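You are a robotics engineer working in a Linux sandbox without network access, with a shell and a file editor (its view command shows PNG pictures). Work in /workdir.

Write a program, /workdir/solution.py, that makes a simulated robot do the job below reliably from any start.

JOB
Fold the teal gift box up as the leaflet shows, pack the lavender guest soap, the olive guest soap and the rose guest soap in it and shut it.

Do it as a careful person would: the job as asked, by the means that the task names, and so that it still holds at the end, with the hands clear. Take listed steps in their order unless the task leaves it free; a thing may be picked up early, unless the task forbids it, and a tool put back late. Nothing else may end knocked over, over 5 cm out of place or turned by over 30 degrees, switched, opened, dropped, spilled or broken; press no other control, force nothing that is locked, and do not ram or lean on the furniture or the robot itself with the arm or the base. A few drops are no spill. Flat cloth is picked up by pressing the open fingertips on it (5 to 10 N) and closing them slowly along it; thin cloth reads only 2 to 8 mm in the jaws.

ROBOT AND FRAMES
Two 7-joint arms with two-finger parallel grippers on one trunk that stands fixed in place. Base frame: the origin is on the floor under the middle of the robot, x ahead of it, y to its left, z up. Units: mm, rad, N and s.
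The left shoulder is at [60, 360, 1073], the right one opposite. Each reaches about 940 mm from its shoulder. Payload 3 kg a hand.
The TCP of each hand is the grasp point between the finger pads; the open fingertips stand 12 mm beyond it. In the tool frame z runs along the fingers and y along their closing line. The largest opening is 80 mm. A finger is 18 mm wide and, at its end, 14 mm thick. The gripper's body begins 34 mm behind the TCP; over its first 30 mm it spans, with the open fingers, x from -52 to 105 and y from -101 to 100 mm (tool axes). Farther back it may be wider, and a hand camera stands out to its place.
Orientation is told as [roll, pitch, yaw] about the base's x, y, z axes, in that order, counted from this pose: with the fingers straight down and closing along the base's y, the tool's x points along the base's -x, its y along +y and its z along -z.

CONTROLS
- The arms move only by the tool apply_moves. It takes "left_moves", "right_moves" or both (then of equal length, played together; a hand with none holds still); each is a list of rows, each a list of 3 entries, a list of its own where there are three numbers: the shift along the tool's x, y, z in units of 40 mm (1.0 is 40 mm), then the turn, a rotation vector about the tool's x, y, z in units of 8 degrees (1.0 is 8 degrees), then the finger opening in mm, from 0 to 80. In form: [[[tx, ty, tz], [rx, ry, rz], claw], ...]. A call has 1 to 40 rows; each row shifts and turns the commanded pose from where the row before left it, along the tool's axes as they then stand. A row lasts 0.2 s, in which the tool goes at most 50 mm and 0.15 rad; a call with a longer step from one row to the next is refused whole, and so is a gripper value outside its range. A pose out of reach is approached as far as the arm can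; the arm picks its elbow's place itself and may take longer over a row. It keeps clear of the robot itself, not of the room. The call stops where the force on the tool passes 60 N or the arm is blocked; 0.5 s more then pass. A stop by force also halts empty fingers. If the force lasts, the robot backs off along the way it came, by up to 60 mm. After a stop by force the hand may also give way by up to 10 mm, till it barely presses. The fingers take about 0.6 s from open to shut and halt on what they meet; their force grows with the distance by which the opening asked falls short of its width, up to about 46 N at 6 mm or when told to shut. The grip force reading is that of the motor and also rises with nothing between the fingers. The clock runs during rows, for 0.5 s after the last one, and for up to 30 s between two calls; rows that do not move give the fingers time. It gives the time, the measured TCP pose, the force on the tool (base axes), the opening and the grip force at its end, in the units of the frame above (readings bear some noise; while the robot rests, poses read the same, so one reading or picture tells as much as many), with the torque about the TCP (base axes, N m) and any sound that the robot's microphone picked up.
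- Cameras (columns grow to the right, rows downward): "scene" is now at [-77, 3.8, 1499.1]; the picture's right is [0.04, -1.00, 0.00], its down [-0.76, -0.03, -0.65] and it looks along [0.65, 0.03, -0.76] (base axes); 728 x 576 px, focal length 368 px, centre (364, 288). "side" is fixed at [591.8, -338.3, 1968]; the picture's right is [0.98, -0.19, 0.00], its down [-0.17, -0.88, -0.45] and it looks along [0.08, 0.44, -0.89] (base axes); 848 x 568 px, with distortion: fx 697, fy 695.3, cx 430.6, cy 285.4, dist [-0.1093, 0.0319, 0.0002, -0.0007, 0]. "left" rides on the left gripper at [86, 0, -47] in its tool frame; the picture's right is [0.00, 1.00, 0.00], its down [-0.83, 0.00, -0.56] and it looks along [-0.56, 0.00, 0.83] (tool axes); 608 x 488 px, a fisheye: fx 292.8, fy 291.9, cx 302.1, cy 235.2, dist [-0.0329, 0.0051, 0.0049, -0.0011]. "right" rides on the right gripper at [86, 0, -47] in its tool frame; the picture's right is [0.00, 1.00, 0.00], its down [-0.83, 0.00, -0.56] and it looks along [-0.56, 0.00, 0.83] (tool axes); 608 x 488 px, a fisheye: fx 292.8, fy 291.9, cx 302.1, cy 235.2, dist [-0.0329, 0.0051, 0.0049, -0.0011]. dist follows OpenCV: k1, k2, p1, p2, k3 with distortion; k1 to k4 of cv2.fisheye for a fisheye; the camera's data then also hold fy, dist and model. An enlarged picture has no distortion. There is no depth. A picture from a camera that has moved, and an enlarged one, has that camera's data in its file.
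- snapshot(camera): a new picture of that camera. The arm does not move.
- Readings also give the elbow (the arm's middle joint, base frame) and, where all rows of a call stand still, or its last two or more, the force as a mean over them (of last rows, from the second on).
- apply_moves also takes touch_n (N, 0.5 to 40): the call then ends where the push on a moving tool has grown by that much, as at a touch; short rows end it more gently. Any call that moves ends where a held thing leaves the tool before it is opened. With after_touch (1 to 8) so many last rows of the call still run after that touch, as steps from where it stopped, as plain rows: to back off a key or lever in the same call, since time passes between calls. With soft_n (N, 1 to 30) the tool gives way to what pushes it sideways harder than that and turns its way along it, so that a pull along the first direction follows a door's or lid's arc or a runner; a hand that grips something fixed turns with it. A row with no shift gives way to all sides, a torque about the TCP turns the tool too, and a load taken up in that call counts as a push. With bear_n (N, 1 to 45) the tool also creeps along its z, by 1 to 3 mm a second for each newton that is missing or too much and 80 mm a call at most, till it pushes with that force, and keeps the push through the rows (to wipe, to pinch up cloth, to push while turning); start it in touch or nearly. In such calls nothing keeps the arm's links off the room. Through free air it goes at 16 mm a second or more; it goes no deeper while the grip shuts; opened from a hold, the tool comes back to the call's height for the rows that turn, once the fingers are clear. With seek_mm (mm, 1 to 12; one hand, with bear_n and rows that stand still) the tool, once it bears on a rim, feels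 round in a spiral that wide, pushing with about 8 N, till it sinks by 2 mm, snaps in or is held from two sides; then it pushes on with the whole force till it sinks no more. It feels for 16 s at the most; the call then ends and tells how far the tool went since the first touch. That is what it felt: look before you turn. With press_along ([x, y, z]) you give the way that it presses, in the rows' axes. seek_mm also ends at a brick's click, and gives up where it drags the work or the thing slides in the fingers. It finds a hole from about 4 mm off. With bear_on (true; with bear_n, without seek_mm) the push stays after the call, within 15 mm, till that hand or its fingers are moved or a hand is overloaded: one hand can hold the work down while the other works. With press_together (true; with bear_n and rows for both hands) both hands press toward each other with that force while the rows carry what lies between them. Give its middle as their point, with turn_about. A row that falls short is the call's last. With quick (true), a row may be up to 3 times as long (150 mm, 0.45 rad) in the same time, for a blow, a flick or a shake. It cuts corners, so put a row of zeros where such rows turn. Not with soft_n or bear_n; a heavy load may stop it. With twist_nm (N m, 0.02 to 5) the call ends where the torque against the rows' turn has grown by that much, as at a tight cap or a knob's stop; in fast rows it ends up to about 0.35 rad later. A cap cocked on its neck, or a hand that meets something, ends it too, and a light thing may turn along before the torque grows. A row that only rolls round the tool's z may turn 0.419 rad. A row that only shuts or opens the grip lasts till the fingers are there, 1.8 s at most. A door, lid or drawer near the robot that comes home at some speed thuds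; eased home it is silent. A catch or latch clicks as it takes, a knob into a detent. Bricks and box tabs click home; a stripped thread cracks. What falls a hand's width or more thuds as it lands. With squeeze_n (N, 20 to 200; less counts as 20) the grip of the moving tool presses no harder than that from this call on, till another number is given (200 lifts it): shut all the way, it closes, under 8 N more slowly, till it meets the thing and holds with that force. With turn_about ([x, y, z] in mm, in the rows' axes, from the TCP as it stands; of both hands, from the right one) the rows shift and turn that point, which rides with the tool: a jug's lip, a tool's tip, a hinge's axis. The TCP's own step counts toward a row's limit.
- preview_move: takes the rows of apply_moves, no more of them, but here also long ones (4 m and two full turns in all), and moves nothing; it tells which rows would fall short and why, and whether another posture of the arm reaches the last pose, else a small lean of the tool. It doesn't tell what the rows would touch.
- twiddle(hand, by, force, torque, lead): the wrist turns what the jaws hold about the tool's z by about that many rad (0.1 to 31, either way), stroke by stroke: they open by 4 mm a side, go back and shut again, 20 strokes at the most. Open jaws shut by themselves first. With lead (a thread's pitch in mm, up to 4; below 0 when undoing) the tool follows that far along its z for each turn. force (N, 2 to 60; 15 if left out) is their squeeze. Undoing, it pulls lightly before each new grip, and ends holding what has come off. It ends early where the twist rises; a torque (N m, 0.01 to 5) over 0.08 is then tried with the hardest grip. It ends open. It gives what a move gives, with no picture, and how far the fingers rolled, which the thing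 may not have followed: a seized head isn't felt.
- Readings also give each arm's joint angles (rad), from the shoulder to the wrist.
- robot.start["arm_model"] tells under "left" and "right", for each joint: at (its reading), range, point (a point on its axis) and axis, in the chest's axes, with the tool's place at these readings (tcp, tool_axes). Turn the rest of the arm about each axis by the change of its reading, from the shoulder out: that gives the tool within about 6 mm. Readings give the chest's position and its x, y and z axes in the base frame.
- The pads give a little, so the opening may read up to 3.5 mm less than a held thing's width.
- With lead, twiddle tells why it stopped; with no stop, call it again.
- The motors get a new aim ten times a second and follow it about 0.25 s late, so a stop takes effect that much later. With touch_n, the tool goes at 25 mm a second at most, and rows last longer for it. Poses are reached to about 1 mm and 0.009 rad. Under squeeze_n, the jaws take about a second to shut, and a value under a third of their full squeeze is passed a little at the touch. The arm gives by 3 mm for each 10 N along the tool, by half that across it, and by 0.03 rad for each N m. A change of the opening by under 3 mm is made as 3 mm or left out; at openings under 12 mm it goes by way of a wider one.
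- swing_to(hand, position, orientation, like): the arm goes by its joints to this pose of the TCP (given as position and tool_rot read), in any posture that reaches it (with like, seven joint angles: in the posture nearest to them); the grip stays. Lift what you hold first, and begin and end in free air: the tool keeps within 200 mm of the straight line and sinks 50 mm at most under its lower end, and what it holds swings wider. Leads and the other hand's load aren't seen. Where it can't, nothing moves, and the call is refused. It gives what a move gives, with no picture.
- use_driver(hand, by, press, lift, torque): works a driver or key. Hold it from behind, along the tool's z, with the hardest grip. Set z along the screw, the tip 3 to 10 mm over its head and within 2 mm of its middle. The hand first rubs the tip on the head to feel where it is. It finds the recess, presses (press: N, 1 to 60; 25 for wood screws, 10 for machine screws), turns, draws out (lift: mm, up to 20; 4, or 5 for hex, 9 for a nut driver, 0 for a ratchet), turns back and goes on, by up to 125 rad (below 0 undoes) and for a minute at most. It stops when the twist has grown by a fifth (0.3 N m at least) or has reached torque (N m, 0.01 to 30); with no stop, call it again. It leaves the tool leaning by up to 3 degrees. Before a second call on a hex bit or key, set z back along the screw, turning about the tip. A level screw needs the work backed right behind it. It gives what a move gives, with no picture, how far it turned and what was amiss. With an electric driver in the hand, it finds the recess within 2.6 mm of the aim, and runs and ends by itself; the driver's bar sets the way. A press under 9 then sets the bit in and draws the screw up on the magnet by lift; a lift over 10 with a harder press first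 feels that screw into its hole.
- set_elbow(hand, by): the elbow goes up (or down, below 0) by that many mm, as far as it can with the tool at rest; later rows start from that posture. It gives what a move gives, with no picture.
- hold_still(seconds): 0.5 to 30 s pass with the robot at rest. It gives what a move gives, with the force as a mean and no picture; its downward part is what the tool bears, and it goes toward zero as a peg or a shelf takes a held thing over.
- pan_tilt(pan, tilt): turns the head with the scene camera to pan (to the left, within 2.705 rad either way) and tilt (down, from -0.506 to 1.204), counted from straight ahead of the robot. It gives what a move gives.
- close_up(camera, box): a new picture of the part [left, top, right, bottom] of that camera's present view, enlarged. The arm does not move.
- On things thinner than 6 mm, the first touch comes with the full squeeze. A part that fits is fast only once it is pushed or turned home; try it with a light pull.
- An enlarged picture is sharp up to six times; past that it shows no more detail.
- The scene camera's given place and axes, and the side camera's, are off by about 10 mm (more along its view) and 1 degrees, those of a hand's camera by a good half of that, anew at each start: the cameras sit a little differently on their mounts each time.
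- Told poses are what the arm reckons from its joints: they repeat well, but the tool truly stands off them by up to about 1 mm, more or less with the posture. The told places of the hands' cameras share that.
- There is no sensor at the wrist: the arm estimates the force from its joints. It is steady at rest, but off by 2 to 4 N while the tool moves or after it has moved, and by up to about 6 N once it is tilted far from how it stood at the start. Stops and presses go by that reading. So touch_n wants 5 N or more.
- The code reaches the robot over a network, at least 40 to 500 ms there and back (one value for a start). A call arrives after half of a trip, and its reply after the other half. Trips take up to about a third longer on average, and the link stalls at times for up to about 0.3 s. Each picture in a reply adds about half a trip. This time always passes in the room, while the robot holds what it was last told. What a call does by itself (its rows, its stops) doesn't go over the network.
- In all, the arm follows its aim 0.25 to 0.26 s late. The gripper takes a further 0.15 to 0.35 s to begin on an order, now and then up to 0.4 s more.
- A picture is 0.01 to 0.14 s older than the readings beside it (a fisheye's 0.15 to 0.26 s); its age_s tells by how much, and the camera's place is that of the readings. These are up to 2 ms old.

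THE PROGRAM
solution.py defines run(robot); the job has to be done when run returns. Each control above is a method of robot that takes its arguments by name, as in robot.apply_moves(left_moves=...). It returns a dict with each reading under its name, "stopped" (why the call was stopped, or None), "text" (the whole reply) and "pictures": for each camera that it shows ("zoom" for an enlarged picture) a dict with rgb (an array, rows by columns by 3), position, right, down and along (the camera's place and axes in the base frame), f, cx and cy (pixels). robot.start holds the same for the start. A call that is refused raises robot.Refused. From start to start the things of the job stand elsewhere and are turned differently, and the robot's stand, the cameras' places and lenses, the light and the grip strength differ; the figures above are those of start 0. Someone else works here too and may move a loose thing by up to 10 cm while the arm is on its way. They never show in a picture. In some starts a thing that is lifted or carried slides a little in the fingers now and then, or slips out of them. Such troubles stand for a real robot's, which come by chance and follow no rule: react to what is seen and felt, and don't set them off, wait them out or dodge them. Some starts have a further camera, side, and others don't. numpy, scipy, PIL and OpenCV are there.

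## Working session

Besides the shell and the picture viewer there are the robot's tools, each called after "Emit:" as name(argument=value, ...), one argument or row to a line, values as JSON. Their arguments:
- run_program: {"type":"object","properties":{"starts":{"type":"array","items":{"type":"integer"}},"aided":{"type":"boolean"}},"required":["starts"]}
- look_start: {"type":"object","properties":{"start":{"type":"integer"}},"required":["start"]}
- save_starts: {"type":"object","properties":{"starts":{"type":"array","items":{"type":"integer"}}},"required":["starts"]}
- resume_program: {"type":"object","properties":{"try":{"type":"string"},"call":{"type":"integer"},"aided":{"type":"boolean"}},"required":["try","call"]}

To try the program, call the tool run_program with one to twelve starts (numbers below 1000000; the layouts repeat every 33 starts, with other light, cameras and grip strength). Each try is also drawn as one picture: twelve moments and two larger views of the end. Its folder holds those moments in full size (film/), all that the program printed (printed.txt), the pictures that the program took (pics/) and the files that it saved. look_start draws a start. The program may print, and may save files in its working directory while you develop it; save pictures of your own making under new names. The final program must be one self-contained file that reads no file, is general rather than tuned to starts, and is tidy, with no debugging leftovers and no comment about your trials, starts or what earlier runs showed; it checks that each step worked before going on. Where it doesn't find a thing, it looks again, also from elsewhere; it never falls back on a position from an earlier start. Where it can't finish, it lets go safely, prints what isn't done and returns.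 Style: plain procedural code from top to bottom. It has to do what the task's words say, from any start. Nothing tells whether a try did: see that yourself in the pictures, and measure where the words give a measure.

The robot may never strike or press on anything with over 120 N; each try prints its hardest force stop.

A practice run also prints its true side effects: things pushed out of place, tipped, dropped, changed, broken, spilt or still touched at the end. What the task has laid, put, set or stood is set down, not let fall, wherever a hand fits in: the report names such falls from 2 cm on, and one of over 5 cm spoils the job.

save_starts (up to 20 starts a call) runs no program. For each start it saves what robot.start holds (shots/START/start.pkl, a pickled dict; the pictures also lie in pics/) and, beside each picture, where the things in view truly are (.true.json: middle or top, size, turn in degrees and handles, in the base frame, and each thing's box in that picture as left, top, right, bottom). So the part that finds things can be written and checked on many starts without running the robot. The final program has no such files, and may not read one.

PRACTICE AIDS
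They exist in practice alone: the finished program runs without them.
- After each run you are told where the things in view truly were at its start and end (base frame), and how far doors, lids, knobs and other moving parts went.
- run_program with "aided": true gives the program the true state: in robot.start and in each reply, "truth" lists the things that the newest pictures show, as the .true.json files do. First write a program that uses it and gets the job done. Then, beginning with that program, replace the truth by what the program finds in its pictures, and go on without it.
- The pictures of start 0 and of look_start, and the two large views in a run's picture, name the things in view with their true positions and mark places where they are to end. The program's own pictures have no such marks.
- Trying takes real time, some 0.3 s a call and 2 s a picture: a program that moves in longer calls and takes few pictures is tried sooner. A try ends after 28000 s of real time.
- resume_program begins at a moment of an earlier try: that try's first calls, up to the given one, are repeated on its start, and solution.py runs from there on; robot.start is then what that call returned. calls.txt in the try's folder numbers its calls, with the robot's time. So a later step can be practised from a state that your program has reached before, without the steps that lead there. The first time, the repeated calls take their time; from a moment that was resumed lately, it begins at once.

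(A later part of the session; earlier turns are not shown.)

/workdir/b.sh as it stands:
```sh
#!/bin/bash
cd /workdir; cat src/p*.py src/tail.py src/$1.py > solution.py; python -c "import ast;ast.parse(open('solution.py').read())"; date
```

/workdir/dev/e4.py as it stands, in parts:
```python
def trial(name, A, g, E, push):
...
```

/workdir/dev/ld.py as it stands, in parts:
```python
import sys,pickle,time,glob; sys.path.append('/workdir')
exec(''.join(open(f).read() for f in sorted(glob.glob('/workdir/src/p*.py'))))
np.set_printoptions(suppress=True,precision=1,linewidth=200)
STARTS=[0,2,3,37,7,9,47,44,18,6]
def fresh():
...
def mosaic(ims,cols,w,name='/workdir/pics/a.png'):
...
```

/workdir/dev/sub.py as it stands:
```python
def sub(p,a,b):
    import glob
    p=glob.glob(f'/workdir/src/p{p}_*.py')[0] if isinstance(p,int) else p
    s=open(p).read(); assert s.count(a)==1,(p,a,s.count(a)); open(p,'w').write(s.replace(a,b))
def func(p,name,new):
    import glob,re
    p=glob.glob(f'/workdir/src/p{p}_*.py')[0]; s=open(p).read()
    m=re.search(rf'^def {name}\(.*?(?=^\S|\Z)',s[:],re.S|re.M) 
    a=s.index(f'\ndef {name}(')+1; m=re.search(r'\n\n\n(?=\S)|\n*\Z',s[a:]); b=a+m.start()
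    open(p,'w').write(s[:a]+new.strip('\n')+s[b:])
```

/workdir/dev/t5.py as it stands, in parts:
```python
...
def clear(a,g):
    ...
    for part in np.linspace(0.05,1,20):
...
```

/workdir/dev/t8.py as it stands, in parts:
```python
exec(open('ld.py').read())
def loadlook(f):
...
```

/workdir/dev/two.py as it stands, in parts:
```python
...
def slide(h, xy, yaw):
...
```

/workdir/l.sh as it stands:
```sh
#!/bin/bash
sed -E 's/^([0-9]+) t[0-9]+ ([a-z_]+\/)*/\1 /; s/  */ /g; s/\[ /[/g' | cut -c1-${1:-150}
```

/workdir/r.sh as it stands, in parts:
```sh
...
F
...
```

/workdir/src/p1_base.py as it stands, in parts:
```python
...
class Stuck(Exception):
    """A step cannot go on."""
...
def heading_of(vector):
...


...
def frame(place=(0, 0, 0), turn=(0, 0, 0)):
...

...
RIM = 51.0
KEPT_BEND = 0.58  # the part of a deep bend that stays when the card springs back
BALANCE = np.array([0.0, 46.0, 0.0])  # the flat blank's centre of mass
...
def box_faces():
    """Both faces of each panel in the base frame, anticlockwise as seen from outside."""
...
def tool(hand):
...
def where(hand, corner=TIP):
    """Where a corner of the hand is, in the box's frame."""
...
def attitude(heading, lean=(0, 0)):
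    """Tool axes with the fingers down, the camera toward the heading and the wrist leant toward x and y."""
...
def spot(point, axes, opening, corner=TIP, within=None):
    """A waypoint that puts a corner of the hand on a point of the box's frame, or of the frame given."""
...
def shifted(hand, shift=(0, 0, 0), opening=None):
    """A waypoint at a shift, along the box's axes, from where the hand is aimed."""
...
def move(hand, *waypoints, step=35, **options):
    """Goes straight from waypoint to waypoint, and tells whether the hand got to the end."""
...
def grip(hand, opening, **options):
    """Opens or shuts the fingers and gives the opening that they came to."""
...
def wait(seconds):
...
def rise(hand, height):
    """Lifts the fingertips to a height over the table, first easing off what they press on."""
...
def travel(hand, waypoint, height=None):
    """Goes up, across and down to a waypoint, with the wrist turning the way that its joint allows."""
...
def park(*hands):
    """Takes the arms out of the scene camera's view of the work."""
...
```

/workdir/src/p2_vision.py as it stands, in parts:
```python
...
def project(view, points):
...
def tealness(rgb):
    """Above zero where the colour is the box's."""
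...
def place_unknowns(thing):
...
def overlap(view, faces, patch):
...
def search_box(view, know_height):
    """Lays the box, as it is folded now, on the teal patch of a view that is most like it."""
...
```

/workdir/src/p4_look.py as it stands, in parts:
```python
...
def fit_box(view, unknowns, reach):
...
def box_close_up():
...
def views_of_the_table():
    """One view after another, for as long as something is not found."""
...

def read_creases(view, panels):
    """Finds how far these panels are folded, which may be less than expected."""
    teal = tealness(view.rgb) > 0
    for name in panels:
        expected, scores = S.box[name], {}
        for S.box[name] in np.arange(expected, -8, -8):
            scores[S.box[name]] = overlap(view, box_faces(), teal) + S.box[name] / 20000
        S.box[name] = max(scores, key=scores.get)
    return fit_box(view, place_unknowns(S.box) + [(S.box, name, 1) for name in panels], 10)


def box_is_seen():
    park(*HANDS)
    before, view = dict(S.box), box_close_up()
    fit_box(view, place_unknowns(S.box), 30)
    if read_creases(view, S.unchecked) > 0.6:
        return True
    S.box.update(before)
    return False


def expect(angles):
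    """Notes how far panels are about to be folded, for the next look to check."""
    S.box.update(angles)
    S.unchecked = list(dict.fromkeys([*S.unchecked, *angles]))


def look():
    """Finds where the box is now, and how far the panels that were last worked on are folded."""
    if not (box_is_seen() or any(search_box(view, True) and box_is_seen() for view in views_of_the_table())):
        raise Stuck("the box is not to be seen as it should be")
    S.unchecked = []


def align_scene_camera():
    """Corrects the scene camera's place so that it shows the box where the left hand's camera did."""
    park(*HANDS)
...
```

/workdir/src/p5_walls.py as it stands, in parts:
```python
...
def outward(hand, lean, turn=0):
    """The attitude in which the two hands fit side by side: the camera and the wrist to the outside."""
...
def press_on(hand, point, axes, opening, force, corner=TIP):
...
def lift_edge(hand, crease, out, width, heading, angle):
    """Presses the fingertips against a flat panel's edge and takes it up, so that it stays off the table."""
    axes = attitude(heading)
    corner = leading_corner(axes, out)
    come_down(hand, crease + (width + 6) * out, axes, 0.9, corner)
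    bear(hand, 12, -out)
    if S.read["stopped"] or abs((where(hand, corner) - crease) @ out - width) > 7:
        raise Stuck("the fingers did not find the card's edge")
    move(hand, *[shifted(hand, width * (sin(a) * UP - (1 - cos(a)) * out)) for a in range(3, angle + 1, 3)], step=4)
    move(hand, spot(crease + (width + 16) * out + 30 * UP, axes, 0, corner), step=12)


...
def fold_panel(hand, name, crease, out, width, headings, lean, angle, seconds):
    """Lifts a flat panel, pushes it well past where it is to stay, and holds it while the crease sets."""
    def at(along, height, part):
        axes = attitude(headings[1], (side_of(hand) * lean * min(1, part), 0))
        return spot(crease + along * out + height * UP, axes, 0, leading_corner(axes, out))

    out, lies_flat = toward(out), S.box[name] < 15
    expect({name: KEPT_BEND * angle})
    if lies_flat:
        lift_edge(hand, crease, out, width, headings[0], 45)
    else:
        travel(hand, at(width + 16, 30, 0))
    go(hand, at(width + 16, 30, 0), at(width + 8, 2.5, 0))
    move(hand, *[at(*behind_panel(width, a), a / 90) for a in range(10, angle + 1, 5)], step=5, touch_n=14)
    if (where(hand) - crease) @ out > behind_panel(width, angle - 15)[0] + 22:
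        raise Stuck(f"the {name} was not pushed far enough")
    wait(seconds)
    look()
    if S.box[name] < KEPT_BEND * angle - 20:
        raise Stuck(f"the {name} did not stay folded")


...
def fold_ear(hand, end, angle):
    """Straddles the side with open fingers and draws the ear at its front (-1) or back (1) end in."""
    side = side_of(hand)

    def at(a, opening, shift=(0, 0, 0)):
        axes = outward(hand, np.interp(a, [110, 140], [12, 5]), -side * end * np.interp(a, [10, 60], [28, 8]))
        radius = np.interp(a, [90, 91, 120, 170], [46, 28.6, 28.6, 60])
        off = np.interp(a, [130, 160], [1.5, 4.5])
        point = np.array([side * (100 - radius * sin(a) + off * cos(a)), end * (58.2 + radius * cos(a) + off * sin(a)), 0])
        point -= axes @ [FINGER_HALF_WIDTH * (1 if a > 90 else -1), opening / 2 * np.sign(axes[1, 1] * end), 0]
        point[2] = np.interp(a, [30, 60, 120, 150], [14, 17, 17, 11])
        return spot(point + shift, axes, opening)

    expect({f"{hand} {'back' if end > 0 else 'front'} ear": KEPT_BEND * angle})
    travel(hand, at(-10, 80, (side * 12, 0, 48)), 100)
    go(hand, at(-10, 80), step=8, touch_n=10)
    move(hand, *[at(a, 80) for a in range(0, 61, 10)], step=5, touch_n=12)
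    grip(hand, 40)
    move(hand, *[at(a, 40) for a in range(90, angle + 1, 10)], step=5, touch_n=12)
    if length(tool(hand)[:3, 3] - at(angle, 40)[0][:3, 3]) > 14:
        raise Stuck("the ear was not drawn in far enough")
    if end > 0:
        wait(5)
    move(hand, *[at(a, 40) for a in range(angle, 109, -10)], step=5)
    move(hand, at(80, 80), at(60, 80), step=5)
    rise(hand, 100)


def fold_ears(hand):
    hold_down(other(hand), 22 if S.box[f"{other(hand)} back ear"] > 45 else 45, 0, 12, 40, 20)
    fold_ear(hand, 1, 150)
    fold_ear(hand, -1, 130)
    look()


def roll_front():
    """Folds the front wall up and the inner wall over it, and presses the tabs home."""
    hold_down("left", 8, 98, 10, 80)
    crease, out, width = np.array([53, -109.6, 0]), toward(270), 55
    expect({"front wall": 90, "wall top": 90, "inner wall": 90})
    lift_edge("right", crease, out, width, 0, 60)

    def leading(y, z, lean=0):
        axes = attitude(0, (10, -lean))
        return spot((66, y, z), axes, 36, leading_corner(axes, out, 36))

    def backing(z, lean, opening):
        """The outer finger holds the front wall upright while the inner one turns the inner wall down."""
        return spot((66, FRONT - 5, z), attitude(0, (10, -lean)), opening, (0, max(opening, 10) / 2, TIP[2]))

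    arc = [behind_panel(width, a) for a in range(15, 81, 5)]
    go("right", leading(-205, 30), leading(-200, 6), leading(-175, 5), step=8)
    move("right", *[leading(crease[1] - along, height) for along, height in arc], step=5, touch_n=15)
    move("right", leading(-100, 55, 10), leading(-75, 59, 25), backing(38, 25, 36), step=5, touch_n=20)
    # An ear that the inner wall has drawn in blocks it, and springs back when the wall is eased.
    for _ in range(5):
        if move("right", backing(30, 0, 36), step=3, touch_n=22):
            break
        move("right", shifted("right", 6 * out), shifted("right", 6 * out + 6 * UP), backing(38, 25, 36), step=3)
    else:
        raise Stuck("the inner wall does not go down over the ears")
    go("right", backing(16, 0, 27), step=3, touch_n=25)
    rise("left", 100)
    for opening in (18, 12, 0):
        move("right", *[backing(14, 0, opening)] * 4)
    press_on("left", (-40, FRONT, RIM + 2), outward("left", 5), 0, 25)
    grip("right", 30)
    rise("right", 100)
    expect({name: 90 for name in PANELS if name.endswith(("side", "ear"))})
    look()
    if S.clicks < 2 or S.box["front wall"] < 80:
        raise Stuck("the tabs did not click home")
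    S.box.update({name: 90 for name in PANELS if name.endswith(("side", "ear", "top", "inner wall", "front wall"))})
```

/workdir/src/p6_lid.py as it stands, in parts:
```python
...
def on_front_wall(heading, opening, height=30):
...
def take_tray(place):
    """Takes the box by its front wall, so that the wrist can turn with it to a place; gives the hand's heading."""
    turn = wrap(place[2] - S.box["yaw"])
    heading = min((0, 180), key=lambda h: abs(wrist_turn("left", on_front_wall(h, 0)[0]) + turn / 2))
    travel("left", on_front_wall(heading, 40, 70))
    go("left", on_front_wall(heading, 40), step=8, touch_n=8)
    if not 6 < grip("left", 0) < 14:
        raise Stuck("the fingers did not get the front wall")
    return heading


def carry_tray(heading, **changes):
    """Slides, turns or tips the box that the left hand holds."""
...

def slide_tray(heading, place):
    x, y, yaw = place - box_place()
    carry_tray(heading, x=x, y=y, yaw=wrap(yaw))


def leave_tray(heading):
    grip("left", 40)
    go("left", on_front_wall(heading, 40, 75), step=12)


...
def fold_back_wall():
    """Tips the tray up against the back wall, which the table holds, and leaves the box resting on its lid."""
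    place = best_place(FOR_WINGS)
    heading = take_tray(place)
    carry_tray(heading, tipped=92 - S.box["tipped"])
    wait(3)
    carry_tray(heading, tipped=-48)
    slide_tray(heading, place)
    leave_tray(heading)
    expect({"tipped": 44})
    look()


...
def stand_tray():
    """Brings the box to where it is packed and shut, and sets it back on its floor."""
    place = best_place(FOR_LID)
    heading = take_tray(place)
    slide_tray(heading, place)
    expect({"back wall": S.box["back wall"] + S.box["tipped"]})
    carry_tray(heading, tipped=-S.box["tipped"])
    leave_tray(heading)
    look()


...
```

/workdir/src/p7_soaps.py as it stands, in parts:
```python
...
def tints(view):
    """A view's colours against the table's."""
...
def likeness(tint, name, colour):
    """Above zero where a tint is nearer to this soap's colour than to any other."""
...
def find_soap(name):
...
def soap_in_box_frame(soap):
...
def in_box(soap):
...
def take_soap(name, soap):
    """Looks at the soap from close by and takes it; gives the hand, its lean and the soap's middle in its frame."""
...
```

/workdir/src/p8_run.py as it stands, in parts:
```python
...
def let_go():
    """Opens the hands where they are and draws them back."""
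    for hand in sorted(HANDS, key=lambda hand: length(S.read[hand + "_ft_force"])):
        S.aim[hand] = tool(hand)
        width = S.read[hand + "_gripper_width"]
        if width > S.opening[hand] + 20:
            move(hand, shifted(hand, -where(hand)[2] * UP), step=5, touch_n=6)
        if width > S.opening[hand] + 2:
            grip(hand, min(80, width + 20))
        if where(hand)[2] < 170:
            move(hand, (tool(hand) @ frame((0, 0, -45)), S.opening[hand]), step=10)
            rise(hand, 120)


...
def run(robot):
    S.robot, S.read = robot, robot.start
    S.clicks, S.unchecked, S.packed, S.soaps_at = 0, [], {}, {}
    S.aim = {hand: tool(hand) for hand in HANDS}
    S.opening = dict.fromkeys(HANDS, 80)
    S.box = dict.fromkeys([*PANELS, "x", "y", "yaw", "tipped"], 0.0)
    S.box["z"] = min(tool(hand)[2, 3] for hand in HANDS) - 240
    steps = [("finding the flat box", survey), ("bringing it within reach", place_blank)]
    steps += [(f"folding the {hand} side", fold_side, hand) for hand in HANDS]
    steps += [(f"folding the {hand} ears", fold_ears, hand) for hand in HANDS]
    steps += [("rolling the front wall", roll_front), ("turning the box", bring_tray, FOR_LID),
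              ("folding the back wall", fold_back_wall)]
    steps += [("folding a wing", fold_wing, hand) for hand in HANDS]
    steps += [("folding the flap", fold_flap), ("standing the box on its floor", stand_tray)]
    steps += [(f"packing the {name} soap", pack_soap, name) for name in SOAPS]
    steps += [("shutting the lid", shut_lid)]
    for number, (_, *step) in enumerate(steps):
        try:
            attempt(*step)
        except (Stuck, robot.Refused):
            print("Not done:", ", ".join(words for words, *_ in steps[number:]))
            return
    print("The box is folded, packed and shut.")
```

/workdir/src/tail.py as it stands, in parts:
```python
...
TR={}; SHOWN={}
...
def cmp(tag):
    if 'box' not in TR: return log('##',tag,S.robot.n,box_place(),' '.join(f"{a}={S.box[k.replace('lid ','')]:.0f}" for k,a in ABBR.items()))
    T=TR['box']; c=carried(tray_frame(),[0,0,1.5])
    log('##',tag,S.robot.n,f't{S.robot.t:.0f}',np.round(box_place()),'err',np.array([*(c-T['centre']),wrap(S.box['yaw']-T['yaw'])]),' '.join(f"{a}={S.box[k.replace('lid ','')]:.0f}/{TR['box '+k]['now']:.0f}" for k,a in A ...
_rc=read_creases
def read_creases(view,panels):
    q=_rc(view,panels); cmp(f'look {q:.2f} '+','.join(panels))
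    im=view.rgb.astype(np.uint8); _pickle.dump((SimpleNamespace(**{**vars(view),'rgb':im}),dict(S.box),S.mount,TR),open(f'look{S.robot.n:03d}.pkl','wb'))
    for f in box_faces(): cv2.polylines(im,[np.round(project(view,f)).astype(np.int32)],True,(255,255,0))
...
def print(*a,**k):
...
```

```bash
cd /workdir && python - <<'E'
exec(open('dev/sub.py').read())
func(4,'read_creases','''
def read_creases(view, panels):
    """Finds how far these panels are folded, up to the angles given, and gives the share of the outline seen."""
    teal = tealness(view.rgb) > 0
    for name, most in panels.items():
        scores = {}
        for S.box[name] in np.linspace(0, most, 11):
            scores[S.box[name]] = overlap(view, box_faces(), teal) + S.box[name] / 20000
        S.box[name] = max(scores, key=scores.get)
    return fit_box(view, place_unknowns(S.box), 8)
''')
func(4,'box_is_seen','''
def box_is_seen():
    park(*HANDS)
    before, view = dict(S.box), box_close_up()
    best = (0.6, before)
    for reach in (5, 30):
        S.box.update(before)
        fit_box(view, place_unknowns(S.box), reach)
        best = max(best, (read_creases(view, S.unchecked), dict(S.box)), key=lambda trial: trial[0])
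    S.box.update(best[1])
    return best[1] is not before
''')
func(4,'expect','''
def expect(angles):
    """Notes how far panels are about to be folded, for the next look to check."""
    S.box.update(angles)
    S.unchecked.update(angles)
''')
func(4,'look','''
def look():
    """Finds where the box is now, and how far the panels that were last worked on are folded."""
    before = dict(S.box)
    if not (box_is_seen() or any(search_box(view, True) and box_is_seen() for view in views_of_the_table())):
        S.box.update(before)
        raise Stuck("the box is not to be seen as it should be")
    S.unchecked = {}
''')
sub(8,'0, [], {}, {}','0, {}, {}, {}')
sub(5,'''    if S.read["stopped"] or abs((where(hand, corner) - crease) @ out - width) > 7:
        raise Stuck("the fingers did not find the card's edge")
    move(hand, *[shifted(hand, width * (sin(a) * UP - (1 - cos(a)) * out)) for a in range(3, angle + 1, 3)], step=4)
''','''    if (where(hand, corner) - crease) @ out > width - 7:
        arc = [shifted(hand, width * (sin(a) * UP - (1 - cos(a)) * out)) for a in range(3, angle + 1, 3)]
        move(hand, *arc, step=4)
''')
sub(5,'''    wait(seconds)
    look()''','''    wait(seconds)
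    rise(hand, 100)
    look()''')
sub(5,'range(90, angle + 1, 10)], step=5, touch_n=12)','range(90, angle + 1, 10)], step=5, touch_n=18)')
sub(5,'range(10, angle + 1, 5)], step=5, touch_n=14)','range(10, angle + 1, 5)], step=5, touch_n=16)')
sub(5,'''    fold_ear(hand, 1, 150)
''','''    expect({f"{hand} side": 73})
    fold_ear(hand, 1, 150)
''')
sub(5,'''    expect({"front wall": 90, "wall top": 90, "inner wall": 90})
    lift_edge("right", crease, out, width, 0, 60)
''','''    lies_flat = S.box["front wall"] < 25
    expect({"front wall": 90, "wall top": 90, "inner wall": 90})
''')
sub(5,'''    go("right", leading(-205, 30),''','''    if lies_flat:
        lift_edge("right", crease, out, width, 0, 60)
    else:
        travel("right", leading(-205, 30))
    go("right", leading(-205, 30),''')
s=open('src/p5_walls.py').read()
a=s.index('    go("right", backing(16, 0, 27)')
s=s[:a]+'''    go("right", backing(16, 0, 27), step=3, touch_n=25)
    rise("left", 100)
    move("right", backing(12, -6, 27), backing(15, -6, 27), step=3)
    # The tabs drag on the floor. Rocking the hand as it squeezes lifts the inner wall and lets them slide.
    for _ in range(6):
        move("right", *[backing(16, lean, 0) for lean in (-6, -6, -6, -6, -3, 0, 3, 6, 6)])
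        if S.read["right_gripper_width"] < 10.5:
            break
    move("right", backing(15, 0, 0))
    press_on("left", (-40, FRONT, RIM + 2), outward("left", 5), 0, 30)
    move("right", *[backing(13, lean, 0) for lean in (0, -3, -6, -3, 0)])
    grip("right", 0, squeeze_n=20)
    grip("right", 30, squeeze_n=200)
    rise("right", 100)
    look()
    if S.clicks < 2 or S.box["front wall"] < 80:
        raise Stuck("the tabs did not click home")
    S.box.update({name: 90 for name in PANELS if name.endswith(("side", "ear", "top", "inner wall", "front wall"))})
'''
open('src/p5_walls.py','w').write(s)
sub(6,'''        raise Stuck("the fingers did not get the front wall")
''','''        raise Stuck("the fingers did not get the front wall")
    S.unchecked = {"tipped": BACK_BEND, "back wall": BACK_BEND}  # should the box slip out of the fingers
''')
sub(6,'''    grip("left", 40)
    go("left", on_front_wall(heading, 40, 75), step=12)
''','''    if S.read["left_gripper_width"] < 6:
        raise Stuck("the box slipped out of the fingers")
    S.unchecked = {}
    grip("left", 40)
    go("left", on_front_wall(heading, 40, 75), step=12)
    look()
''')
sub(6,'''    slide_tray(heading, place)
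    leave_tray(heading)
    look()
''','''    slide_tray(heading, place)
    leave_tray(heading)
''')
sub(6,'''    carry_tray(heading, tipped=-48)
''','''    S.box["back wall"] = 0
    carry_tray(heading, tipped=BACK_BEND - 92)
''')
sub(6,'''    expect({"tipped": 44})
    look()
''','')
sub(6,'''    expect({"back wall": S.box["back wall"] + S.box["tipped"]})
    carry_tray(heading, tipped=-S.box["tipped"])
    leave_tray(heading)
    look()
''','''    S.box["back wall"] = BACK_BEND
    carry_tray(heading, tipped=-S.box["tipped"])
    leave_tray(heading)
''')
sub(1,'KEPT_BEND = 0.58 ','BACK_BEND = 42.5  # the angle that the back wall springs back to from square\nKEPT_BEND = 0.58 ')
sub('/workdir/src/tail.py',"""_rc=read_creases
def read_creases(view,panels):
    q=_rc(view,panels); cmp(f'look {q:.2f} '+','.join(panels))
""","""_rc=read_creases; _bs=box_is_seen; LQ=[]
def read_creases(view,panels):
    q=_rc(view,panels); LQ.append((q,view)); return q
def box_is_seen():
    LQ.clear(); q=_bs(); view=LQ[0][1]; cmp('look '+'/'.join(f'{a:.2f}' for a,_ in LQ)+(f" tip{S.box['tipped']:.0f}" if S.box['tipped'] else ''))
""")
sub('/workdir/src/tail.py',"k.replace('lid ','') in tag or abs(S.box[k.replace('lid ','')]-TR","k.replace('lid ','') in S.unchecked or abs(S.box[k.replace('lid ','')]+S.box['tipped']*(a=='BW')-TR")
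E
./r.sh 039_start4 13 99 '
STATE["box"].update(tipped=42.5,x=S0 if 0 else STATE["box"]["x"]); STATE["unchecked"]={}
_st=stand_tray
def stand_tray(): look(); _st()'
```

```text
resume 039_start4 319
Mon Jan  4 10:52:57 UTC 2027
```

Emit:
resume_program(
  try="039_start4",
  call=319,
  aided=true,
)

```text
start 4: the program ran to its end; ended at 975 s after 87 calls; force stops 0; side effects: none; picture: runs/042_start4/film.png
truly, at the start (base frame, mm): teal gift box middle [683.0, 279.0, 736.0], turned -175.0 degrees; lavender guest soap middle [886.0, -60.0, 755.0], turned 107.0 degrees; teal gift box inside top [683.0, 277.0, 738.0], turned -175.0 degrees; olive guest soap middle [816.0, -77.0, 755.0], turned 104.0 degrees; rose guest soap middle [746.0, -95.0, 755.0], turned 101.0 degrees; teal gift box right side middle [563.0, 268.0, 736.0], turned to 0.0 degrees (shut 90.0, open 0.0); teal gift box right back ear middle [571.0, 183.0, 736.0], turned to 0.0 degrees (shut 90.0, open 0.0); teal gift box right front ear middle [555.0, 355.0, 736.0], turned to -0.0 degrees (shut 90.0, open 0.0); teal gift box right lid wing middle [589.0, 100.0, 736.0], turned to 0.0 degrees (shut 90.0, open 0.0); teal gift box back wall middle [691.0, 193.0, 736.0], turned to -0.0 degrees (shut 90.0, open 0.0); hand towel middle [776.0, -370.0, 1168.0], its own corners [[658.0, -398.0, 1040.0], [893.0, -356.0, 1041.0], [886.0, -334.0, 1050.0], [659.0, -386.0, 1051.0]], 6% lying open; teal gift box front wall middle [675.0, 364.0, 736.0], turned to -0.0 degrees (shut 90.0, open 0.0); teal gift box wall top middle [673.0, 391.0, 736.0], turned to -0.0 degrees (shut 90.0, open 0.0); teal gift box lid middle [698.0, 113.0, 736.0], turned to -0.0 degrees (shut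 90.0, open 0.0); teal gift box inner wall middle [670.0, 418.0, 736.0], turned to -0.0 degrees (shut 90.0, open 0.0); soap drying board middle [816.0, -77.0, 740.0], turned 104.0 degrees
truly, at the end (base frame, mm): teal gift box middle [610.0, 81.0, 736.0], turned 10.0 degrees; lavender guest soap middle [655.0, 93.0, 748.0], turned 96.0 degrees; teal gift box inside top [609.0, 83.0, 738.0], turned 10.0 degrees; olive guest soap middle [817.0, -77.0, 755.0], turned 104.0 degrees; rose guest soap middle [746.0, -95.0, 755.0], turned 101.0 degrees; teal gift box lid flap middle [574.0, 276.0, 837.0], turned to 68.9 degrees (shut 90.0, open 0.0); teal gift box left lid wing middle [497.0, 209.0, 805.0], turned to 102.6 degrees (shut 90.0, open 0.0); teal gift box lid middle [582.0, 231.0, 789.0], turned to -0.3 degrees (shut 90.0, open 0.0); hand towel middle [776.0, -370.0, 1168.0], its own corners [[658.0, -398.0, 1040.0], [893.0, -356.0, 1041.0], [886.0, -334.0, 1050.0], [659.0, -386.0, 1051.0]], 6% lying open
truly, parts that move: teal gift box right side turns from 90 (shut) to 0 (open) degrees: 0 at the start, 0 to 90.4 on the way, 89.3 at the end; teal gift box right back ear turns from 90 (shut) to 0 (open) degrees: 0 at the start, 0 to 90.5 on the way, 83.5 at the end; teal gift box right front ear turns from 90 (shut) to 0 (open) degrees: -0 at the start, -0 to 96.1 on the way, 89.6 at the end; teal gift box right lid wing turns from 90 (shut) to 0 (open) degrees: 0 at the start, 0 to 170.8 on the way, 97 at the end; teal gift box back wall turns from 90 (shut) to 0 (open) degrees: -0 at the start, -0.3 to 90.5 on the way, 30.2 at the end; teal gift box front wall turns from 90 (shut) to 0 (open) degrees: -0 at the start, -0 to 90.8 on the way, 89.4 at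 the end; teal gift box wall top turns from 90 (shut) to 0 (open) degrees: -0 at the start, -0 to 98.3 on the way, 84.5 at the end; teal gift box lid turns from 90 (shut) to 0 (open) degrees: -0 at the start, -0.3 to 0.4 on the way, -0.3 at the end
pack_soap: the right hand did not get where it was sent (it fell short)
pack_soap: the box is not to be seen as it should be
pack_soap: the box is not to be seen as it should be
pack_soap: the box is not to be seen as it should be
Not done: packing the lavender soap, packing the olive soap, packing the rose soap, shutting the lid
```

```bash
cd /workdir && grep -E '=|##|STOP|HEARD|SHORT|touch' $(ls -d runs/* | tail -1)/log.txt | ./l.sh | tail -n +2 | head -70
```

```text
## look 0.83/0.83 tip42 321 t809 [802. 190. 98.] err [2.7 -0. -0.2 0.1] 
322 travel L [0.8 19.6 131.6] F [-1 2 0] g40.0 LS=89 RS=89 LFE=90 RFE=90 LBE=87 RBE=89 FW=89 WT=85 IW=94 BW=42 LID=0
324 grip L [0.4 -7.7 103.4] F [-1 0 0] g9.6 box=(785,188,779,98,43)
325 carry_tray L [-0.2 -7.9 104.6] F [0 0 1] g9.6 box=(605,97,780,10,42)
326 carry_tray L [0.6 -57.8 29.5] F [1 -1 1] g9.6 BW=40 box=(609,81,737,10,0)
329 rise L [0.7 -59.1 218.2] F [-1 -1 0] g39.6 RW=97
330 park swing left [-2.6 1.1 2.3 2.7 -0.7 1.4 0.2] LW=103 FL=69
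## look 0.87/0.87 331 t835 [611. 80. 11.] err [1.5 0.4 0.1 0.9] LW=91/103
## done 13 stand_tray 331 t835
## soap lavender scene [890. -59. 754.] sh0.91 m0.85 36 err [4.4 0.8 -1.2] -0.8
333 travel R [191.4 -194.3 88.2] F [-1 1 -2] g79.6 soap=(816,-77,740,104,0)
## soap lavender right [883. -58. 756.] sh0.98 m0.97 36 err [-2.5 2.3 1. ] 0.4
337 grip R [241.8 -186.8 20.4] F [0 -1 0] g60.0 lave=(886,-57,755,106,0)
338 pack_soap R [222.9 -189.1 43.2] F [1 2 1] g60.0 lave=(868,-63,778,106,0)
339 rise R [222.6 -189.7 85. ] F [0 0 -2] g60.0 lave=(868,-64,820,106,0)
340 travel R [140.6 -114.1 86.4] F [-2 0 0] g60.0 SHORT:row 11 (row 11: the arm is stretched; short by 8.0 mm and 0.105 rad) lave=(771,-7,821,27,0)
## PRINT pack_soap: the right hand did not get where it was sent (it fell short)
341 let_go R [138.5 -114.7 67.2] F [1 0 1] g60.0 SHORT:row 5 (row 5: the arm is stretched; short by 5.0 mm and 0.0 rad) lave=(770,-8,802,27,0)
342 grip R [138.6 -114.8 67.2] F [1 0 1] g80.0 lave=(765,-5,751,29,14)
## look 0.83/0.87 347 t866 [611. 81. 11.] err [1.6 0.5 0.1 0.9] LW=91/103
## soap lavender scene [769. -4. 749.] sh0.52 m0.82 36 err [3.6 0.9 -2.1] 0.5
## soap lavender scene [772. -4. 746.] sh0.52 m0.83 36 err [7.4 0.7 -5.5] 0.3
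## soap lavender scene [772. -4. 746.] sh0.52 m0.83 36 err [7.1 0.7 -5.1] 0.4
## soap lavender scene [764. -4. 754.] sh0.86 m0.90 36 err [-1.5 1.5 3. ] 1.1
## soap lavender left [768. -8. 748.] sh0.90 m0.84 21 err [2.6 -3.5 -3.1] 5.1
357 pack_soap L [136.9 -116.1 43.6] F [0 -1 -1] g61.2 lave=(765,-4,781,29,14)
358 rise L [136.5 -115.8 85. ] F [-1 -2 -4] g61.2 lave=(765,-4,823,29,14)
359 travel L [49. 4.6 85.2] F [-2 -3 -2] g61.2 lave=(654,94,823,96,7)
360 pack_soap L [49.4 5.1 16.6] F [0 -1 1] g61.2 touch RBE=86 lave=(655,95,754,96,7)
361 grip L [48.9 4.4 16.8] F [-1 -2 0] g67.0 RBE=83 BW=30 lave=(655,93,748,96,0)
## look 0.46/0.46 365 t900 [611. 81. 11.] err [0.6 -0.5 0.1 0.9] BW=42/30 LW=91/103
## look 0.42/0.32 367 t900 [600. 91. 12.] err [-9.6 9.8 0.1 2. ] BW=42/30 LW=91/103
## look 0.25/0.41 371 t908 [597. 77. 12.] err [-12.7 -3.8 0.1 2. ] BW=42/30 LW=91/103
## look 0.45/0.41 375 t917 [607. 90. 12.] err [-2.5 9.2 0.1 2. ] BW=42/30 LW=91/103
## PRINT pack_soap: the box is not to be seen as it should be
## look 0.49/0.49 379 t926 [611. 81. 11.] err [0.6 -0.5 0.1 0.9] BW=42/30 LW=91/103
## look 0.44/0.47 381 t926 [599. 91. 12.] err [-10.5 9.5 0.1 2. ] BW=42/30 LW=91/103
## look 0.43/0.46 385 t934 [598. 79. 12.] err [-12.4 -2.5 0.1 2. ] BW=42/30 LW=91/103
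## look 0.47/0.47 389 t944 [607. 90. 12.] err [-3.4 8.8 0.1 2. ] BW=42/30 LW=91/103
## PRINT pack_soap: the box is not to be seen as it should be
## look 0.48/0.45 393 t951 [611. 81. 11.] err [0.6 -0.5 0.1 0.9] BW=42/30 LW=91/103
## look 0.47/0.48 395 t951 [600. 91. 12.] err [-10. 9.7 0.1 2. ] BW=42/30 LW=91/103
## look 0.24/0.46 399 t959 [597. 78. 12.] err [-13. -3.2 0.1 2. ] BW=42/30 LW=91/103
## look 0.42/0.47 403 t968 [609. 88. 12.] err [-0.9 7.4 0.1 2. ] BW=42/30 LW=91/103
## PRINT pack_soap: the box is not to be seen as it should be
## PRINT Not done: packing the lavender soap, packing the olive soap, packing the rose soap, shutting the lid
```

```bash
cd /workdir && ls runs/042_start4/film; sed -n '38,44p' runs/042_start4/calls.txt; sed -n '358,362p' runs/042_start4/calls.txt; ls runs/042_start4/pics | grep png | sed -n '45,75p' | tr '\n' ' '
```

```text
00_500s.png
01_527s.png
02_587s.png
03_622s.png
04_660s.png
05_698s.png
06_775s.png
07_816s.png
08_859s.png
09_901s.png
10_952s.png
11_975s.png
38 92.0 s apply_moves
39 98.1 s apply_moves
40 99.0 s apply_moves
41 100.9 s apply_moves
42 104.5 s swing_to
43 104.7 s close_up
44 110.2 s apply_moves
358 883.1 s apply_moves
359 885.8 s apply_moves
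360 890.3 s apply_moves
361 891.6 s apply_moves
362 893.1 s apply_moves
```

```bash
cd /workdir && ls runs/042_start4/pics | grep png | tr '\n' ' '; cd dev; python -c "
exec(open('ld.py').read())
import json
for f in sorted(glob.glob('/workdir/runs/042_start4/pics/*left.json')):
    print(f[-13:],np.round(json.load(open(f))['position']))
"
```

```text
370_zoom.png 372_zoom.png 383_zoom.png 384_zoom.png 386_right.png 400_zoom.png 401_zoom.png 402_zoom.png 403_zoom.png 404_zoom.png 406_left.png 418_zoom.png 419_scene.png 420_zoom.png 422_right.png 424_zoom.png 426_left.png 428_zoom.png 430_left.png 432_zoom.png 433_scene.png 434_zoom.png 436_right.png 438_zoom.png 440_left.png 442_zoom.png 444_left.png 446_zoom.png 447_scene.png 448_zoom.png 450_right.png 452_zoom.png 454_left.png 456_zoom.png 458_left.png 406_left.json [711.  88. 884.]
426_left.json [ 499.  128. 1025.]
430_left.json [ 431.  354. 1023.]
440_left.json [ 501.  130. 1025.]
444_left.json [ 430.  353. 1024.]
454_left.json [ 500.  128. 1023.]
458_left.json [ 431.  353. 1025.]
```

```bash
cd /workdir/dev; python -c "
exec(open('ld.py').read())
mosaic([cv2.imread(f'/workdir/runs/042_start4/{n}')[...,::-1] for n in ('look365.jpg','film/08_859s.png')],2,620)"
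```

```text
(no output)
```

View /workdir/pics/a.png

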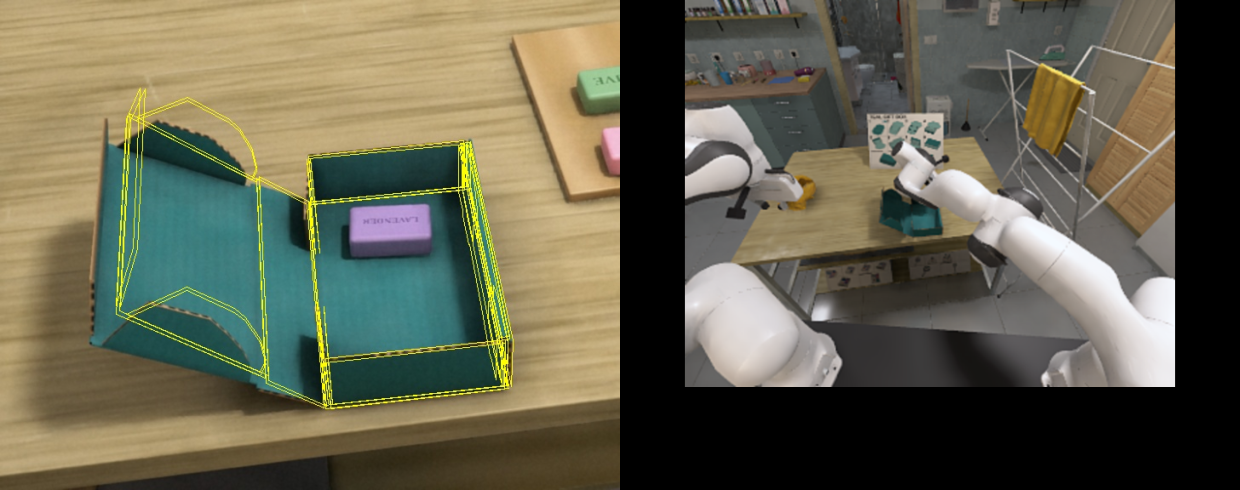

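```bash
cd /workdir && python - <<'E'
exec(open('dev/sub.py').read())
func(7,'pack_soap','''
def lay_soap(hand, lean, middle, x):
    """Carries the held soap low over the front wall and sets it down across the box."""
    def over(heading, height):
        return spot((x, 4, height), attitude(heading), 0, middle * [1, 0, 1])

    # A soap that was taken at a slant comes down on one edge and settles away from the camera.
    x -= 18 * (1 - cos(lean)) * np.sign(lean) + 10.5 * sin(lean)
    low = 78 if where(hand)[1] < 60 else None
    go(hand, (tool(hand) @ frame((0, 0, -30)), 0), step=10)
    travel(hand, over(heading_of(tool(hand)[:3, 0]) - S.box["yaw"], 82), low)
    travel(hand, over(180, 82), 70)
    if S.read[hand + "_gripper_width"] < 50:
        raise Stuck("the soap slipped out of the fingers")
    move(hand, over(180, CARD + 10 * cos(lean) + 18 * abs(sin(lean))), step=4, touch_n=10)
    if where(hand, middle)[2] > 38:
        raise Stuck("the soap did not go down into the box")
    grip(hand, 67)
    rise(hand, 85)


def pack_soap(name):
    """Lays a soap in the freest place of the box, or back where it was if that fails."""
    soap = find_soap(name)
    if not in_box(soap):
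        taken = [soap_in_box_frame(packed)[0] for packed in S.packed.values()]
        x = max((44, 0, -44), key=lambda place: min([abs(place - used) for used in taken] + [39]))
        hand, lean, middle = take_soap(name, soap)
        taken_at, S.unchecked = tool(hand), {"back wall": BACK_BEND}
        try:
            lay_soap(hand, lean, middle, x)
        except Stuck:
            if S.read[hand + "_gripper_width"] > 50:
                travel(hand, (taken_at @ frame((0, 0, -90)), 0))
                move(hand, (taken_at, 0), step=5, touch_n=8)
            raise
        look()
        soap = find_soap(name)
    if not in_box(soap):
        raise Stuck(f"the {name} soap is not in the box")
    S.packed[name] = soap
''')
sub(8,'''        if width > S.opening[hand] + 20:
            move(hand, shifted(hand, -where(hand)[2] * UP), step=5, touch_n=6)
''','''        if width > S.opening[hand] + 30:
            move(hand, shifted(hand, -where(hand)[2] * UP), step=4, touch_n=8)
''')
sub(4,'''    before = dict(S.box)
    if not (box_is_seen() or any(search_box(view, True) and box_is_seen() for view in views_of_the_table())):
        S.box.update(before)
        raise Stuck("the box is not to be seen as it should be")
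''','''    if not box_is_seen():
        before = dict(S.box)
        S.unchecked = {**{name: before[name] for name in PANELS if before[name]}, **S.unchecked}
        if not (box_is_seen() or any(search_box(view, True) and box_is_seen() for view in views_of_the_table())):
            S.box.update(before)
            raise Stuck("the box is not to be seen as it should be")
''')
E
./r.sh 042_start4 14
```

```text
resume 042_start4 331
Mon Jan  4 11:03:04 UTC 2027
```

Emit:
resume_program(
  try="042_start4",
  call=331,
  aided=true,
)

```text
start 4: the program ran to its end; ended at 1089 s after 122 calls; force stops 0; side effects: none; picture: runs/043_start4/film.png
truly, at the start (base frame, mm): teal gift box middle [683.0, 279.0, 736.0], turned -175.0 degrees; lavender guest soap middle [886.0, -60.0, 755.0], turned 107.0 degrees; teal gift box inside top [683.0, 277.0, 738.0], turned -175.0 degrees; olive guest soap middle [816.0, -77.0, 755.0], turned 104.0 degrees; rose guest soap middle [746.0, -95.0, 755.0], turned 101.0 degrees; teal gift box right side middle [563.0, 268.0, 736.0], turned to 0.0 degrees (shut 90.0, open 0.0); teal gift box right back ear middle [571.0, 183.0, 736.0], turned to 0.0 degrees (shut 90.0, open 0.0); teal gift box right front ear middle [555.0, 355.0, 736.0], turned to -0.0 degrees (shut 90.0, open 0.0); teal gift box right lid wing middle [589.0, 100.0, 736.0], turned to 0.0 degrees (shut 90.0, open 0.0); teal gift box back wall middle [691.0, 193.0, 736.0], turned to -0.0 degrees (shut 90.0, open 0.0); hand towel middle [776.0, -370.0, 1168.0], its own corners [[658.0, -398.0, 1040.0], [893.0, -356.0, 1041.0], [886.0, -334.0, 1050.0], [659.0, -386.0, 1051.0]], 6% lying open; teal gift box front wall middle [675.0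, 364.0, 736.0], turned to -0.0 degrees (shut 90.0, open 0.0); teal gift box wall top middle [673.0, 391.0, 736.0], turned to -0.0 degrees (shut 90.0, open 0.0); teal gift box lid middle [698.0, 113.0, 736.0], turned to -0.0 degrees (shut 90.0, open 0.0); teal gift box inner wall middle [670.0, 418.0, 736.0], turned to -0.0 degrees (shut 90.0, open 0.0); soap drying board middle [816.0, -77.0, 740.0], turned 104.0 degrees
truly, at the end (base frame, mm): teal gift box middle [610.0, 77.0, 736.0], turned 11.0 degrees; lavender guest soap middle [653.0, 90.0, 748.0], turned -79.0 degrees; teal gift box inside top [610.0, 79.0, 738.0], turned 11.0 degrees; olive guest soap middle [615.0, 82.0, 748.0], turned 101.0 degrees; rose guest soap middle [567.0, 72.0, 748.0], turned 99.0 degrees; teal gift box lid flap middle [594.0, 166.0, 894.0], turned to 68.9 degrees (shut 90.0, open 0.0); teal gift box left lid wing middle [508.0, 143.0, 834.0], turned to 102.5 degrees (shut 90.0, open 0.0); hand towel middle [776.0, -370.0, 1168.0], its own corners [[658.0, -398.0, 1040.0], [893.0, -356.0, 1041.0], [886.0, -334.0, 1050.0], [659.0, -386.0, 1051.0]], 6% lying open
truly, parts that move: teal gift box right side turns from 90 (shut) to 0 (open) degrees: 0 at the start, 0 to 89.1 on the way, 89.1 at the end; teal gift box right back ear turns from 90 (shut) to 0 (open) degrees: 0 at the start, 0 to 90.1 on the way, 90.1 at the end; teal gift box right front ear turns from 90 (shut) to 0 (open) degrees: -0 at the start, -0 to 89.6 on the way, 89.6 at the end; teal gift box right lid wing turns from 90 (shut) to 0 (open) degrees: 0 at the start, 0 to 97 on the way, 97 at the end; teal gift box back wall turns from 90 (shut) to 0 (open) degrees: -0 at the start, -0 to 90.5 on the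 way, 49.7 at the end; teal gift box front wall turns from 90 (shut) to 0 (open) degrees: -0 at the start, -0 to 89.6 on the way, 89.4 at the end; teal gift box wall top turns from 90 (shut) to 0 (open) degrees: -0 at the start, -0 to 85.2 on the way, 84.6 at the end; teal gift box lid turns from 90 (shut) to 0 (open) degrees: -0 at the start, -0.4 to 60.7 on the way, 32.6 at the end
pack_soap: the right hand did not get where it was sent (stopped in row 7 (right hand): the held thing left the tool; the commanded pose is now the measured one)
shut_lid: the right hand did not get where it was sent (it fell short)
shut_lid: the box is not to be seen as it should be
shut_lid: the box is not to be seen as it should be
shut_lid: the box is not to be seen as it should be
Not done: shutting the lid
```

```bash
cd /workdir && grep -E '=|##|STOP|HEARD|SHORT|touch|shut_lid' $(ls -d runs/* | tail -1)/log.txt | ./l.sh | tail -n +2 | head -70
```

```text
## soap lavender scene [896. -59. 750.] sh0.91 m0.85 36 err [9.9 0.5 -5.4] -0.3
334 travel R [196.9 -196.9 84.2] F [1 0 -1] g79.6 LS=89 RS=89 LBE=87 RBE=89 FW=89 WT=84 IW=95 BW=41 RW=97 soap=(816,-77,740,104,0)
## soap lavender right [884. -58. 756.] sh0.97 m0.97 36 err [-2.4 2.1 0.6] 0.4
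339 lay_soap R [224. -190.2 43.2] F [0 2 -2] g60.0 lave=(868,-64,778,107,0)
340 rise R [223.7 -190.4 78. ] F [0 1 -1] g60.0 lave=(867,-65,813,107,0)
341 travel R [33.7 4.5 80.9] F [0 -1 0] g60.0 lave=(643,91,815,107,40)
342 travel R [32.7 4.1 80.7] F [-2 0 -1] g60.0 lave=(642,90,815,-79,40)
343 lay_soap R [32.3 4.1 22.9] F [-2 1 5] g60.0 lave=(642,90,758,-80,40)
344 grip R [32.3 4.1 23. ] F [-1 1 2] g66.8 lave=(652,92,748,-80,0)
## look 0.81/0.84 348 t874 [611. 80. 11.] err [1.8 0.4 0.1 0.9] BW=42/41 LW=91/103
## soap lavender scene [649. 92. 754.] sh0.97 m0.92 36 err [-3.1 0.2 5.6] 0.6
## done 14 pack_soap 349 t874
## soap olive scene [827. -78. 748.] sh0.91 m0.86 36 err [11.4 -0.6 -7.1] -1.4
352 snapshot RFE=90
## soap olive right [812. -76. 751.] sh0.98 m0.90 36 err [-3.6 1.4 -4.3] 1.0
355 grip R [168.5 -191. 12.6] F [-1 0 1] g60.0 oliv=(815,-75,755,105,0)
356 lay_soap R [164.1 -191.1 42.2] F [1 0 -2] g60.0 oliv=(811,-76,785,105,0)
357 rise R [163.9 -191.8 77.9] F [1 0 0] g60.0 oliv=(811,-77,821,105,0)
358 travel R [0.9 3.2 79.1] F [-1 2 0] g60.0 oliv=(615,85,821,105,8)
359 travel R [1.2 3.9 78.6] F [0 1 -1] g60.0 oliv=(615,85,821,101,9)
360 lay_soap R [1.9 4. 12.2] F [1 0 1] g60.0 oliv=(616,85,755,100,8)
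361 grip R [1.8 4.1 12.2] F [1 -1 1] g67.0 box=(610,78,736,10,0) oliv=(615,83,748,101,0)
## look 0.83/0.79 365 t911 [611. 78. 11.] err [0.9 0.3 0.1 1.3] BW=42/40 LW=91/103
## soap olive scene [613. 83. 752.] sh0.97 m0.93 36 err [-2.1 -0.3 4.3] -0.9
## done 15 pack_soap 366 t911
## soap rose scene [754. -95. 750.] sh0.70 m0.45 36 err [8.2 -0.4 -4.7] 0.6
## soap rose scene [751. -95. 753.] sh0.69 m0.46 36 err [5. 0. -1.6] 0.2
## soap rose scene [751. -95. 753.] sh0.68 m0.44 36 err [5.4 -0.1 -2. ] 0.3
## soap rose scene [751. -95. 753.] sh0.76 m0.46 36 err [5.1 -0.1 -1.9] 0.2
## soap rose right [748. -97. 754.] sh1.00 m0.97 36 err [2. -2. -0.7] 0.5
378 grip R [99.8 -198.2 16.2] F [0 -2 0] g59.4 rose=(747,-97,755,101,0)
379 lay_soap R [99.8 -198.4 46.2] F [0 0 -1] g59.4 rose=(747,-97,785,101,0)
380 rise R [99.5 -198.5 77.7] F [-1 1 -3] g59.4 rose=(747,-97,817,101,0)
381 travel R [-9.9 -43.5 78.3] F [0 -1 1] g8.8 STOP:nd): the held thing left the tool; the commanded pose is now the measured one rose=(726,-15,752,50
## PRINT pack_soap: the right hand did not get where it was sent (stopped in row 7 (right hand): the held thing left the tool; the commanded pose is n
## look 0.80/0.81 386 t938 [611. 78. 11.] err [1.4 0.4 0.1 1.3] BW=42/40 LW=91/103
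## soap rose scene [730. -15. 750.] sh0.94 m0.91 36 err [3.9 0.2 -2.1] 6.4
## soap rose left [728. -15. 752.] sh1.00 m0.97 36 err [1.9 -0.1 0.1] 3.3
393 lay_soap L [96.2 -114.1 43.9] F [-1 -2 -1] g61.0 rose=(726,-13,782,51,168)
394 rise L [96.6 -113.9 78. ] F [0 0 -1] g61.0 rose=(727,-13,817,51,168)
395 travel L [-44.6 4.2 78.4] F [0 1 0] g60.8 rose=(565,75,817,51,168)
396 travel L [-44.1 3.6 79.3] F [0 -2 -2] g60.8 rose=(566,73,818,98,168)
397 lay_soap L [-44.4 3.4 16.2] F [0 -1 0] g60.8 touch rose=(566,73,755,99,169)
398 grip L [-44.3 3.5 16.2] F [1 0 1] g66.8 LBE=85 lave=(653,90,748,-79,0) rose=(567,72,748,99,180)
## look 0.73/0.76 402 t971 [611. 78. 12.] err [0.8 0.8 0.1 2. ] BW=42/40 LW=91/103
## soap rose scene [567. 72. 752.] sh0.86 m0.76 36 err [-0.2 -0.1 3.9] 2.1
## done 16 pack_soap 403 t971
404 travel R [0.2 -65.4 55.9] F [-1 3 2] g50.0
405 touch_down R [-0.4 -65.6 49. ] F [-1 1 2] g50.0 touch
406 bear R [0.2 -65.2 48.4] F [-7 1 17] g49.0
407 travel L [-0.4 217. 78. ] F [-2 1 0] g0.0
408 shut_lid L [-0.7 89.4 109.8] F [1 3 1] g39.6 LBE=89 BW=87 LID=5
409 shut_lid L [0.3 34.7 58.7] F [-2 1 3] g80.0 BW=90 LID=61
410 shut_lid R [0.2 -69. 95.5] F [1 0 -1] g50.0
## PRINT shut_lid: the right hand did not get where it was sent (it fell short)
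412 let_go L [0.9 61.8 93.1] F [0 0 1] g80.0 BW=80 LID=44
413 rise L [0.4 62.4 120.1] F [0 1 1] g80.0 BW=74
414 rise L [0.5 62.3 217.4] F [2 0 1] g80.0 BW=50 LID=33
## look 0.46/0.46 418 t1012 [611. 78. 12.] err [0.8 0.8 0.1 1. ] LID=0/33 LW=91/102
## look 0.45/0.47 419 t1012 [611. 78. 12.] err [0.8 0.8 0.1 1. ] LS=90/89 RS=90/89 RFE=90/90 LBE=90/88 RBE=90/90 FW=90/89 WT=90/85 IW=90/94 BW=42/50 L
425 snapshot LFE=90
## PRINT shut_lid: the box is not to be seen as it should be
## look 0.46/0.45 430 t1038 [611. 78. 12.] err [0.8 0.8 0.1 1. ] LS=90/89 RS=90/89 LFE=90/90 RFE=90/90 LBE=90/88 RBE=90/90 FW=90/89 WT=90/85 IW=90/94 
## look 0.45/0.46 431 t1038 [611. 78. 12.] err [0.8 0.8 0.1 1. ] LS=90/89 RS=90/89 LFE=90/90 RFE=90/90 LBE=90/88 RBE=90/90 FW=90/89 WT=90/85 IW=90/94 
## PRINT shut_lid: the box is not to be seen as it should be
## look 0.48/0.45 442 t1064 [611. 78. 12.] err [0.8 0.8 0.1 1. ] LS=90/89 RS=90/89 LFE=90/90 RFE=90/90 LBE=90/88 RBE=90/90 FW=90/89 WT=90/85 IW=90/94 
## look 0.45/0.47 443 t1064 [611. 78. 12.] err [0.8 0.8 0.1 1. ] LS=90/89 RS=90/89 LFE=90/90 RFE=90/90 LBE=90/88 RBE=90/90 FW=90/89 WT=90/85 IW=90/94 
## PRINT shut_lid: the box is not to be seen as it should be
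## PRINT Not done: shutting the lid
```

```bash
cd /workdir/dev; ls ../runs/043_start4/soap*; cat > t10.py <<'E'
exec(open('t8.py').read().split("\nif __name__")[0])
vars(S).update(pickle.load(open('/workdir/runs/043_start4/state366.pkl','rb')))
ims=[]
for n in (367,403):
    v,TR=loadlook(f'/workdir/runs/043_start4/soap{n}.pkl'); t=tints(v)
    for k in ('rose guest soap','olive guest soap','lavender guest soap','soap drying board'):
        p=project(v,np.array(TR[k]['centre'])+[0,0,8]).astype(int)
        if (p>0).all() and p[0]<t.shape[1] and p[1]<t.shape[0]: print(k,np.round(100*np.median(t[p[1]-6:p[1]+6,p[0]-15:p[0]+15].reshape(-1,2),0)))
    im=v.rgb.astype(np.uint8).copy(); m=likeness(t,'rose',SOAPS['rose'])>0; im2=im.copy(); im2[m]=255,0,0; ims+=[im,im2]
mosaic(ims,4,330)
E
python t10.py
```

```text
../runs/043_start4/soap333.pkl
../runs/043_start4/soap335.pkl
../runs/043_start4/soap349.pkl
../runs/043_start4/soap350.pkl
../runs/043_start4/soap352.pkl
../runs/043_start4/soap366.pkl
../runs/043_start4/soap367.pkl
../runs/043_start4/soap368.pkl
../runs/043_start4/soap372.pkl
../runs/043_start4/soap373.pkl
../runs/043_start4/soap375.pkl
../runs/043_start4/soap387.pkl
../runs/043_start4/soap389.pkl
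../runs/043_start4/soap403.pkl
rose guest soap [10. 42.]
olive guest soap [-37.   4.]
lavender guest soap [ 6. 63.]
soap drying board [ 3. -0.]
rose guest soap [14. 43.]
olive guest soap [-37.   3.]
lavender guest soap [ 6. 62.]
soap drying board [ 3. -1.]
```

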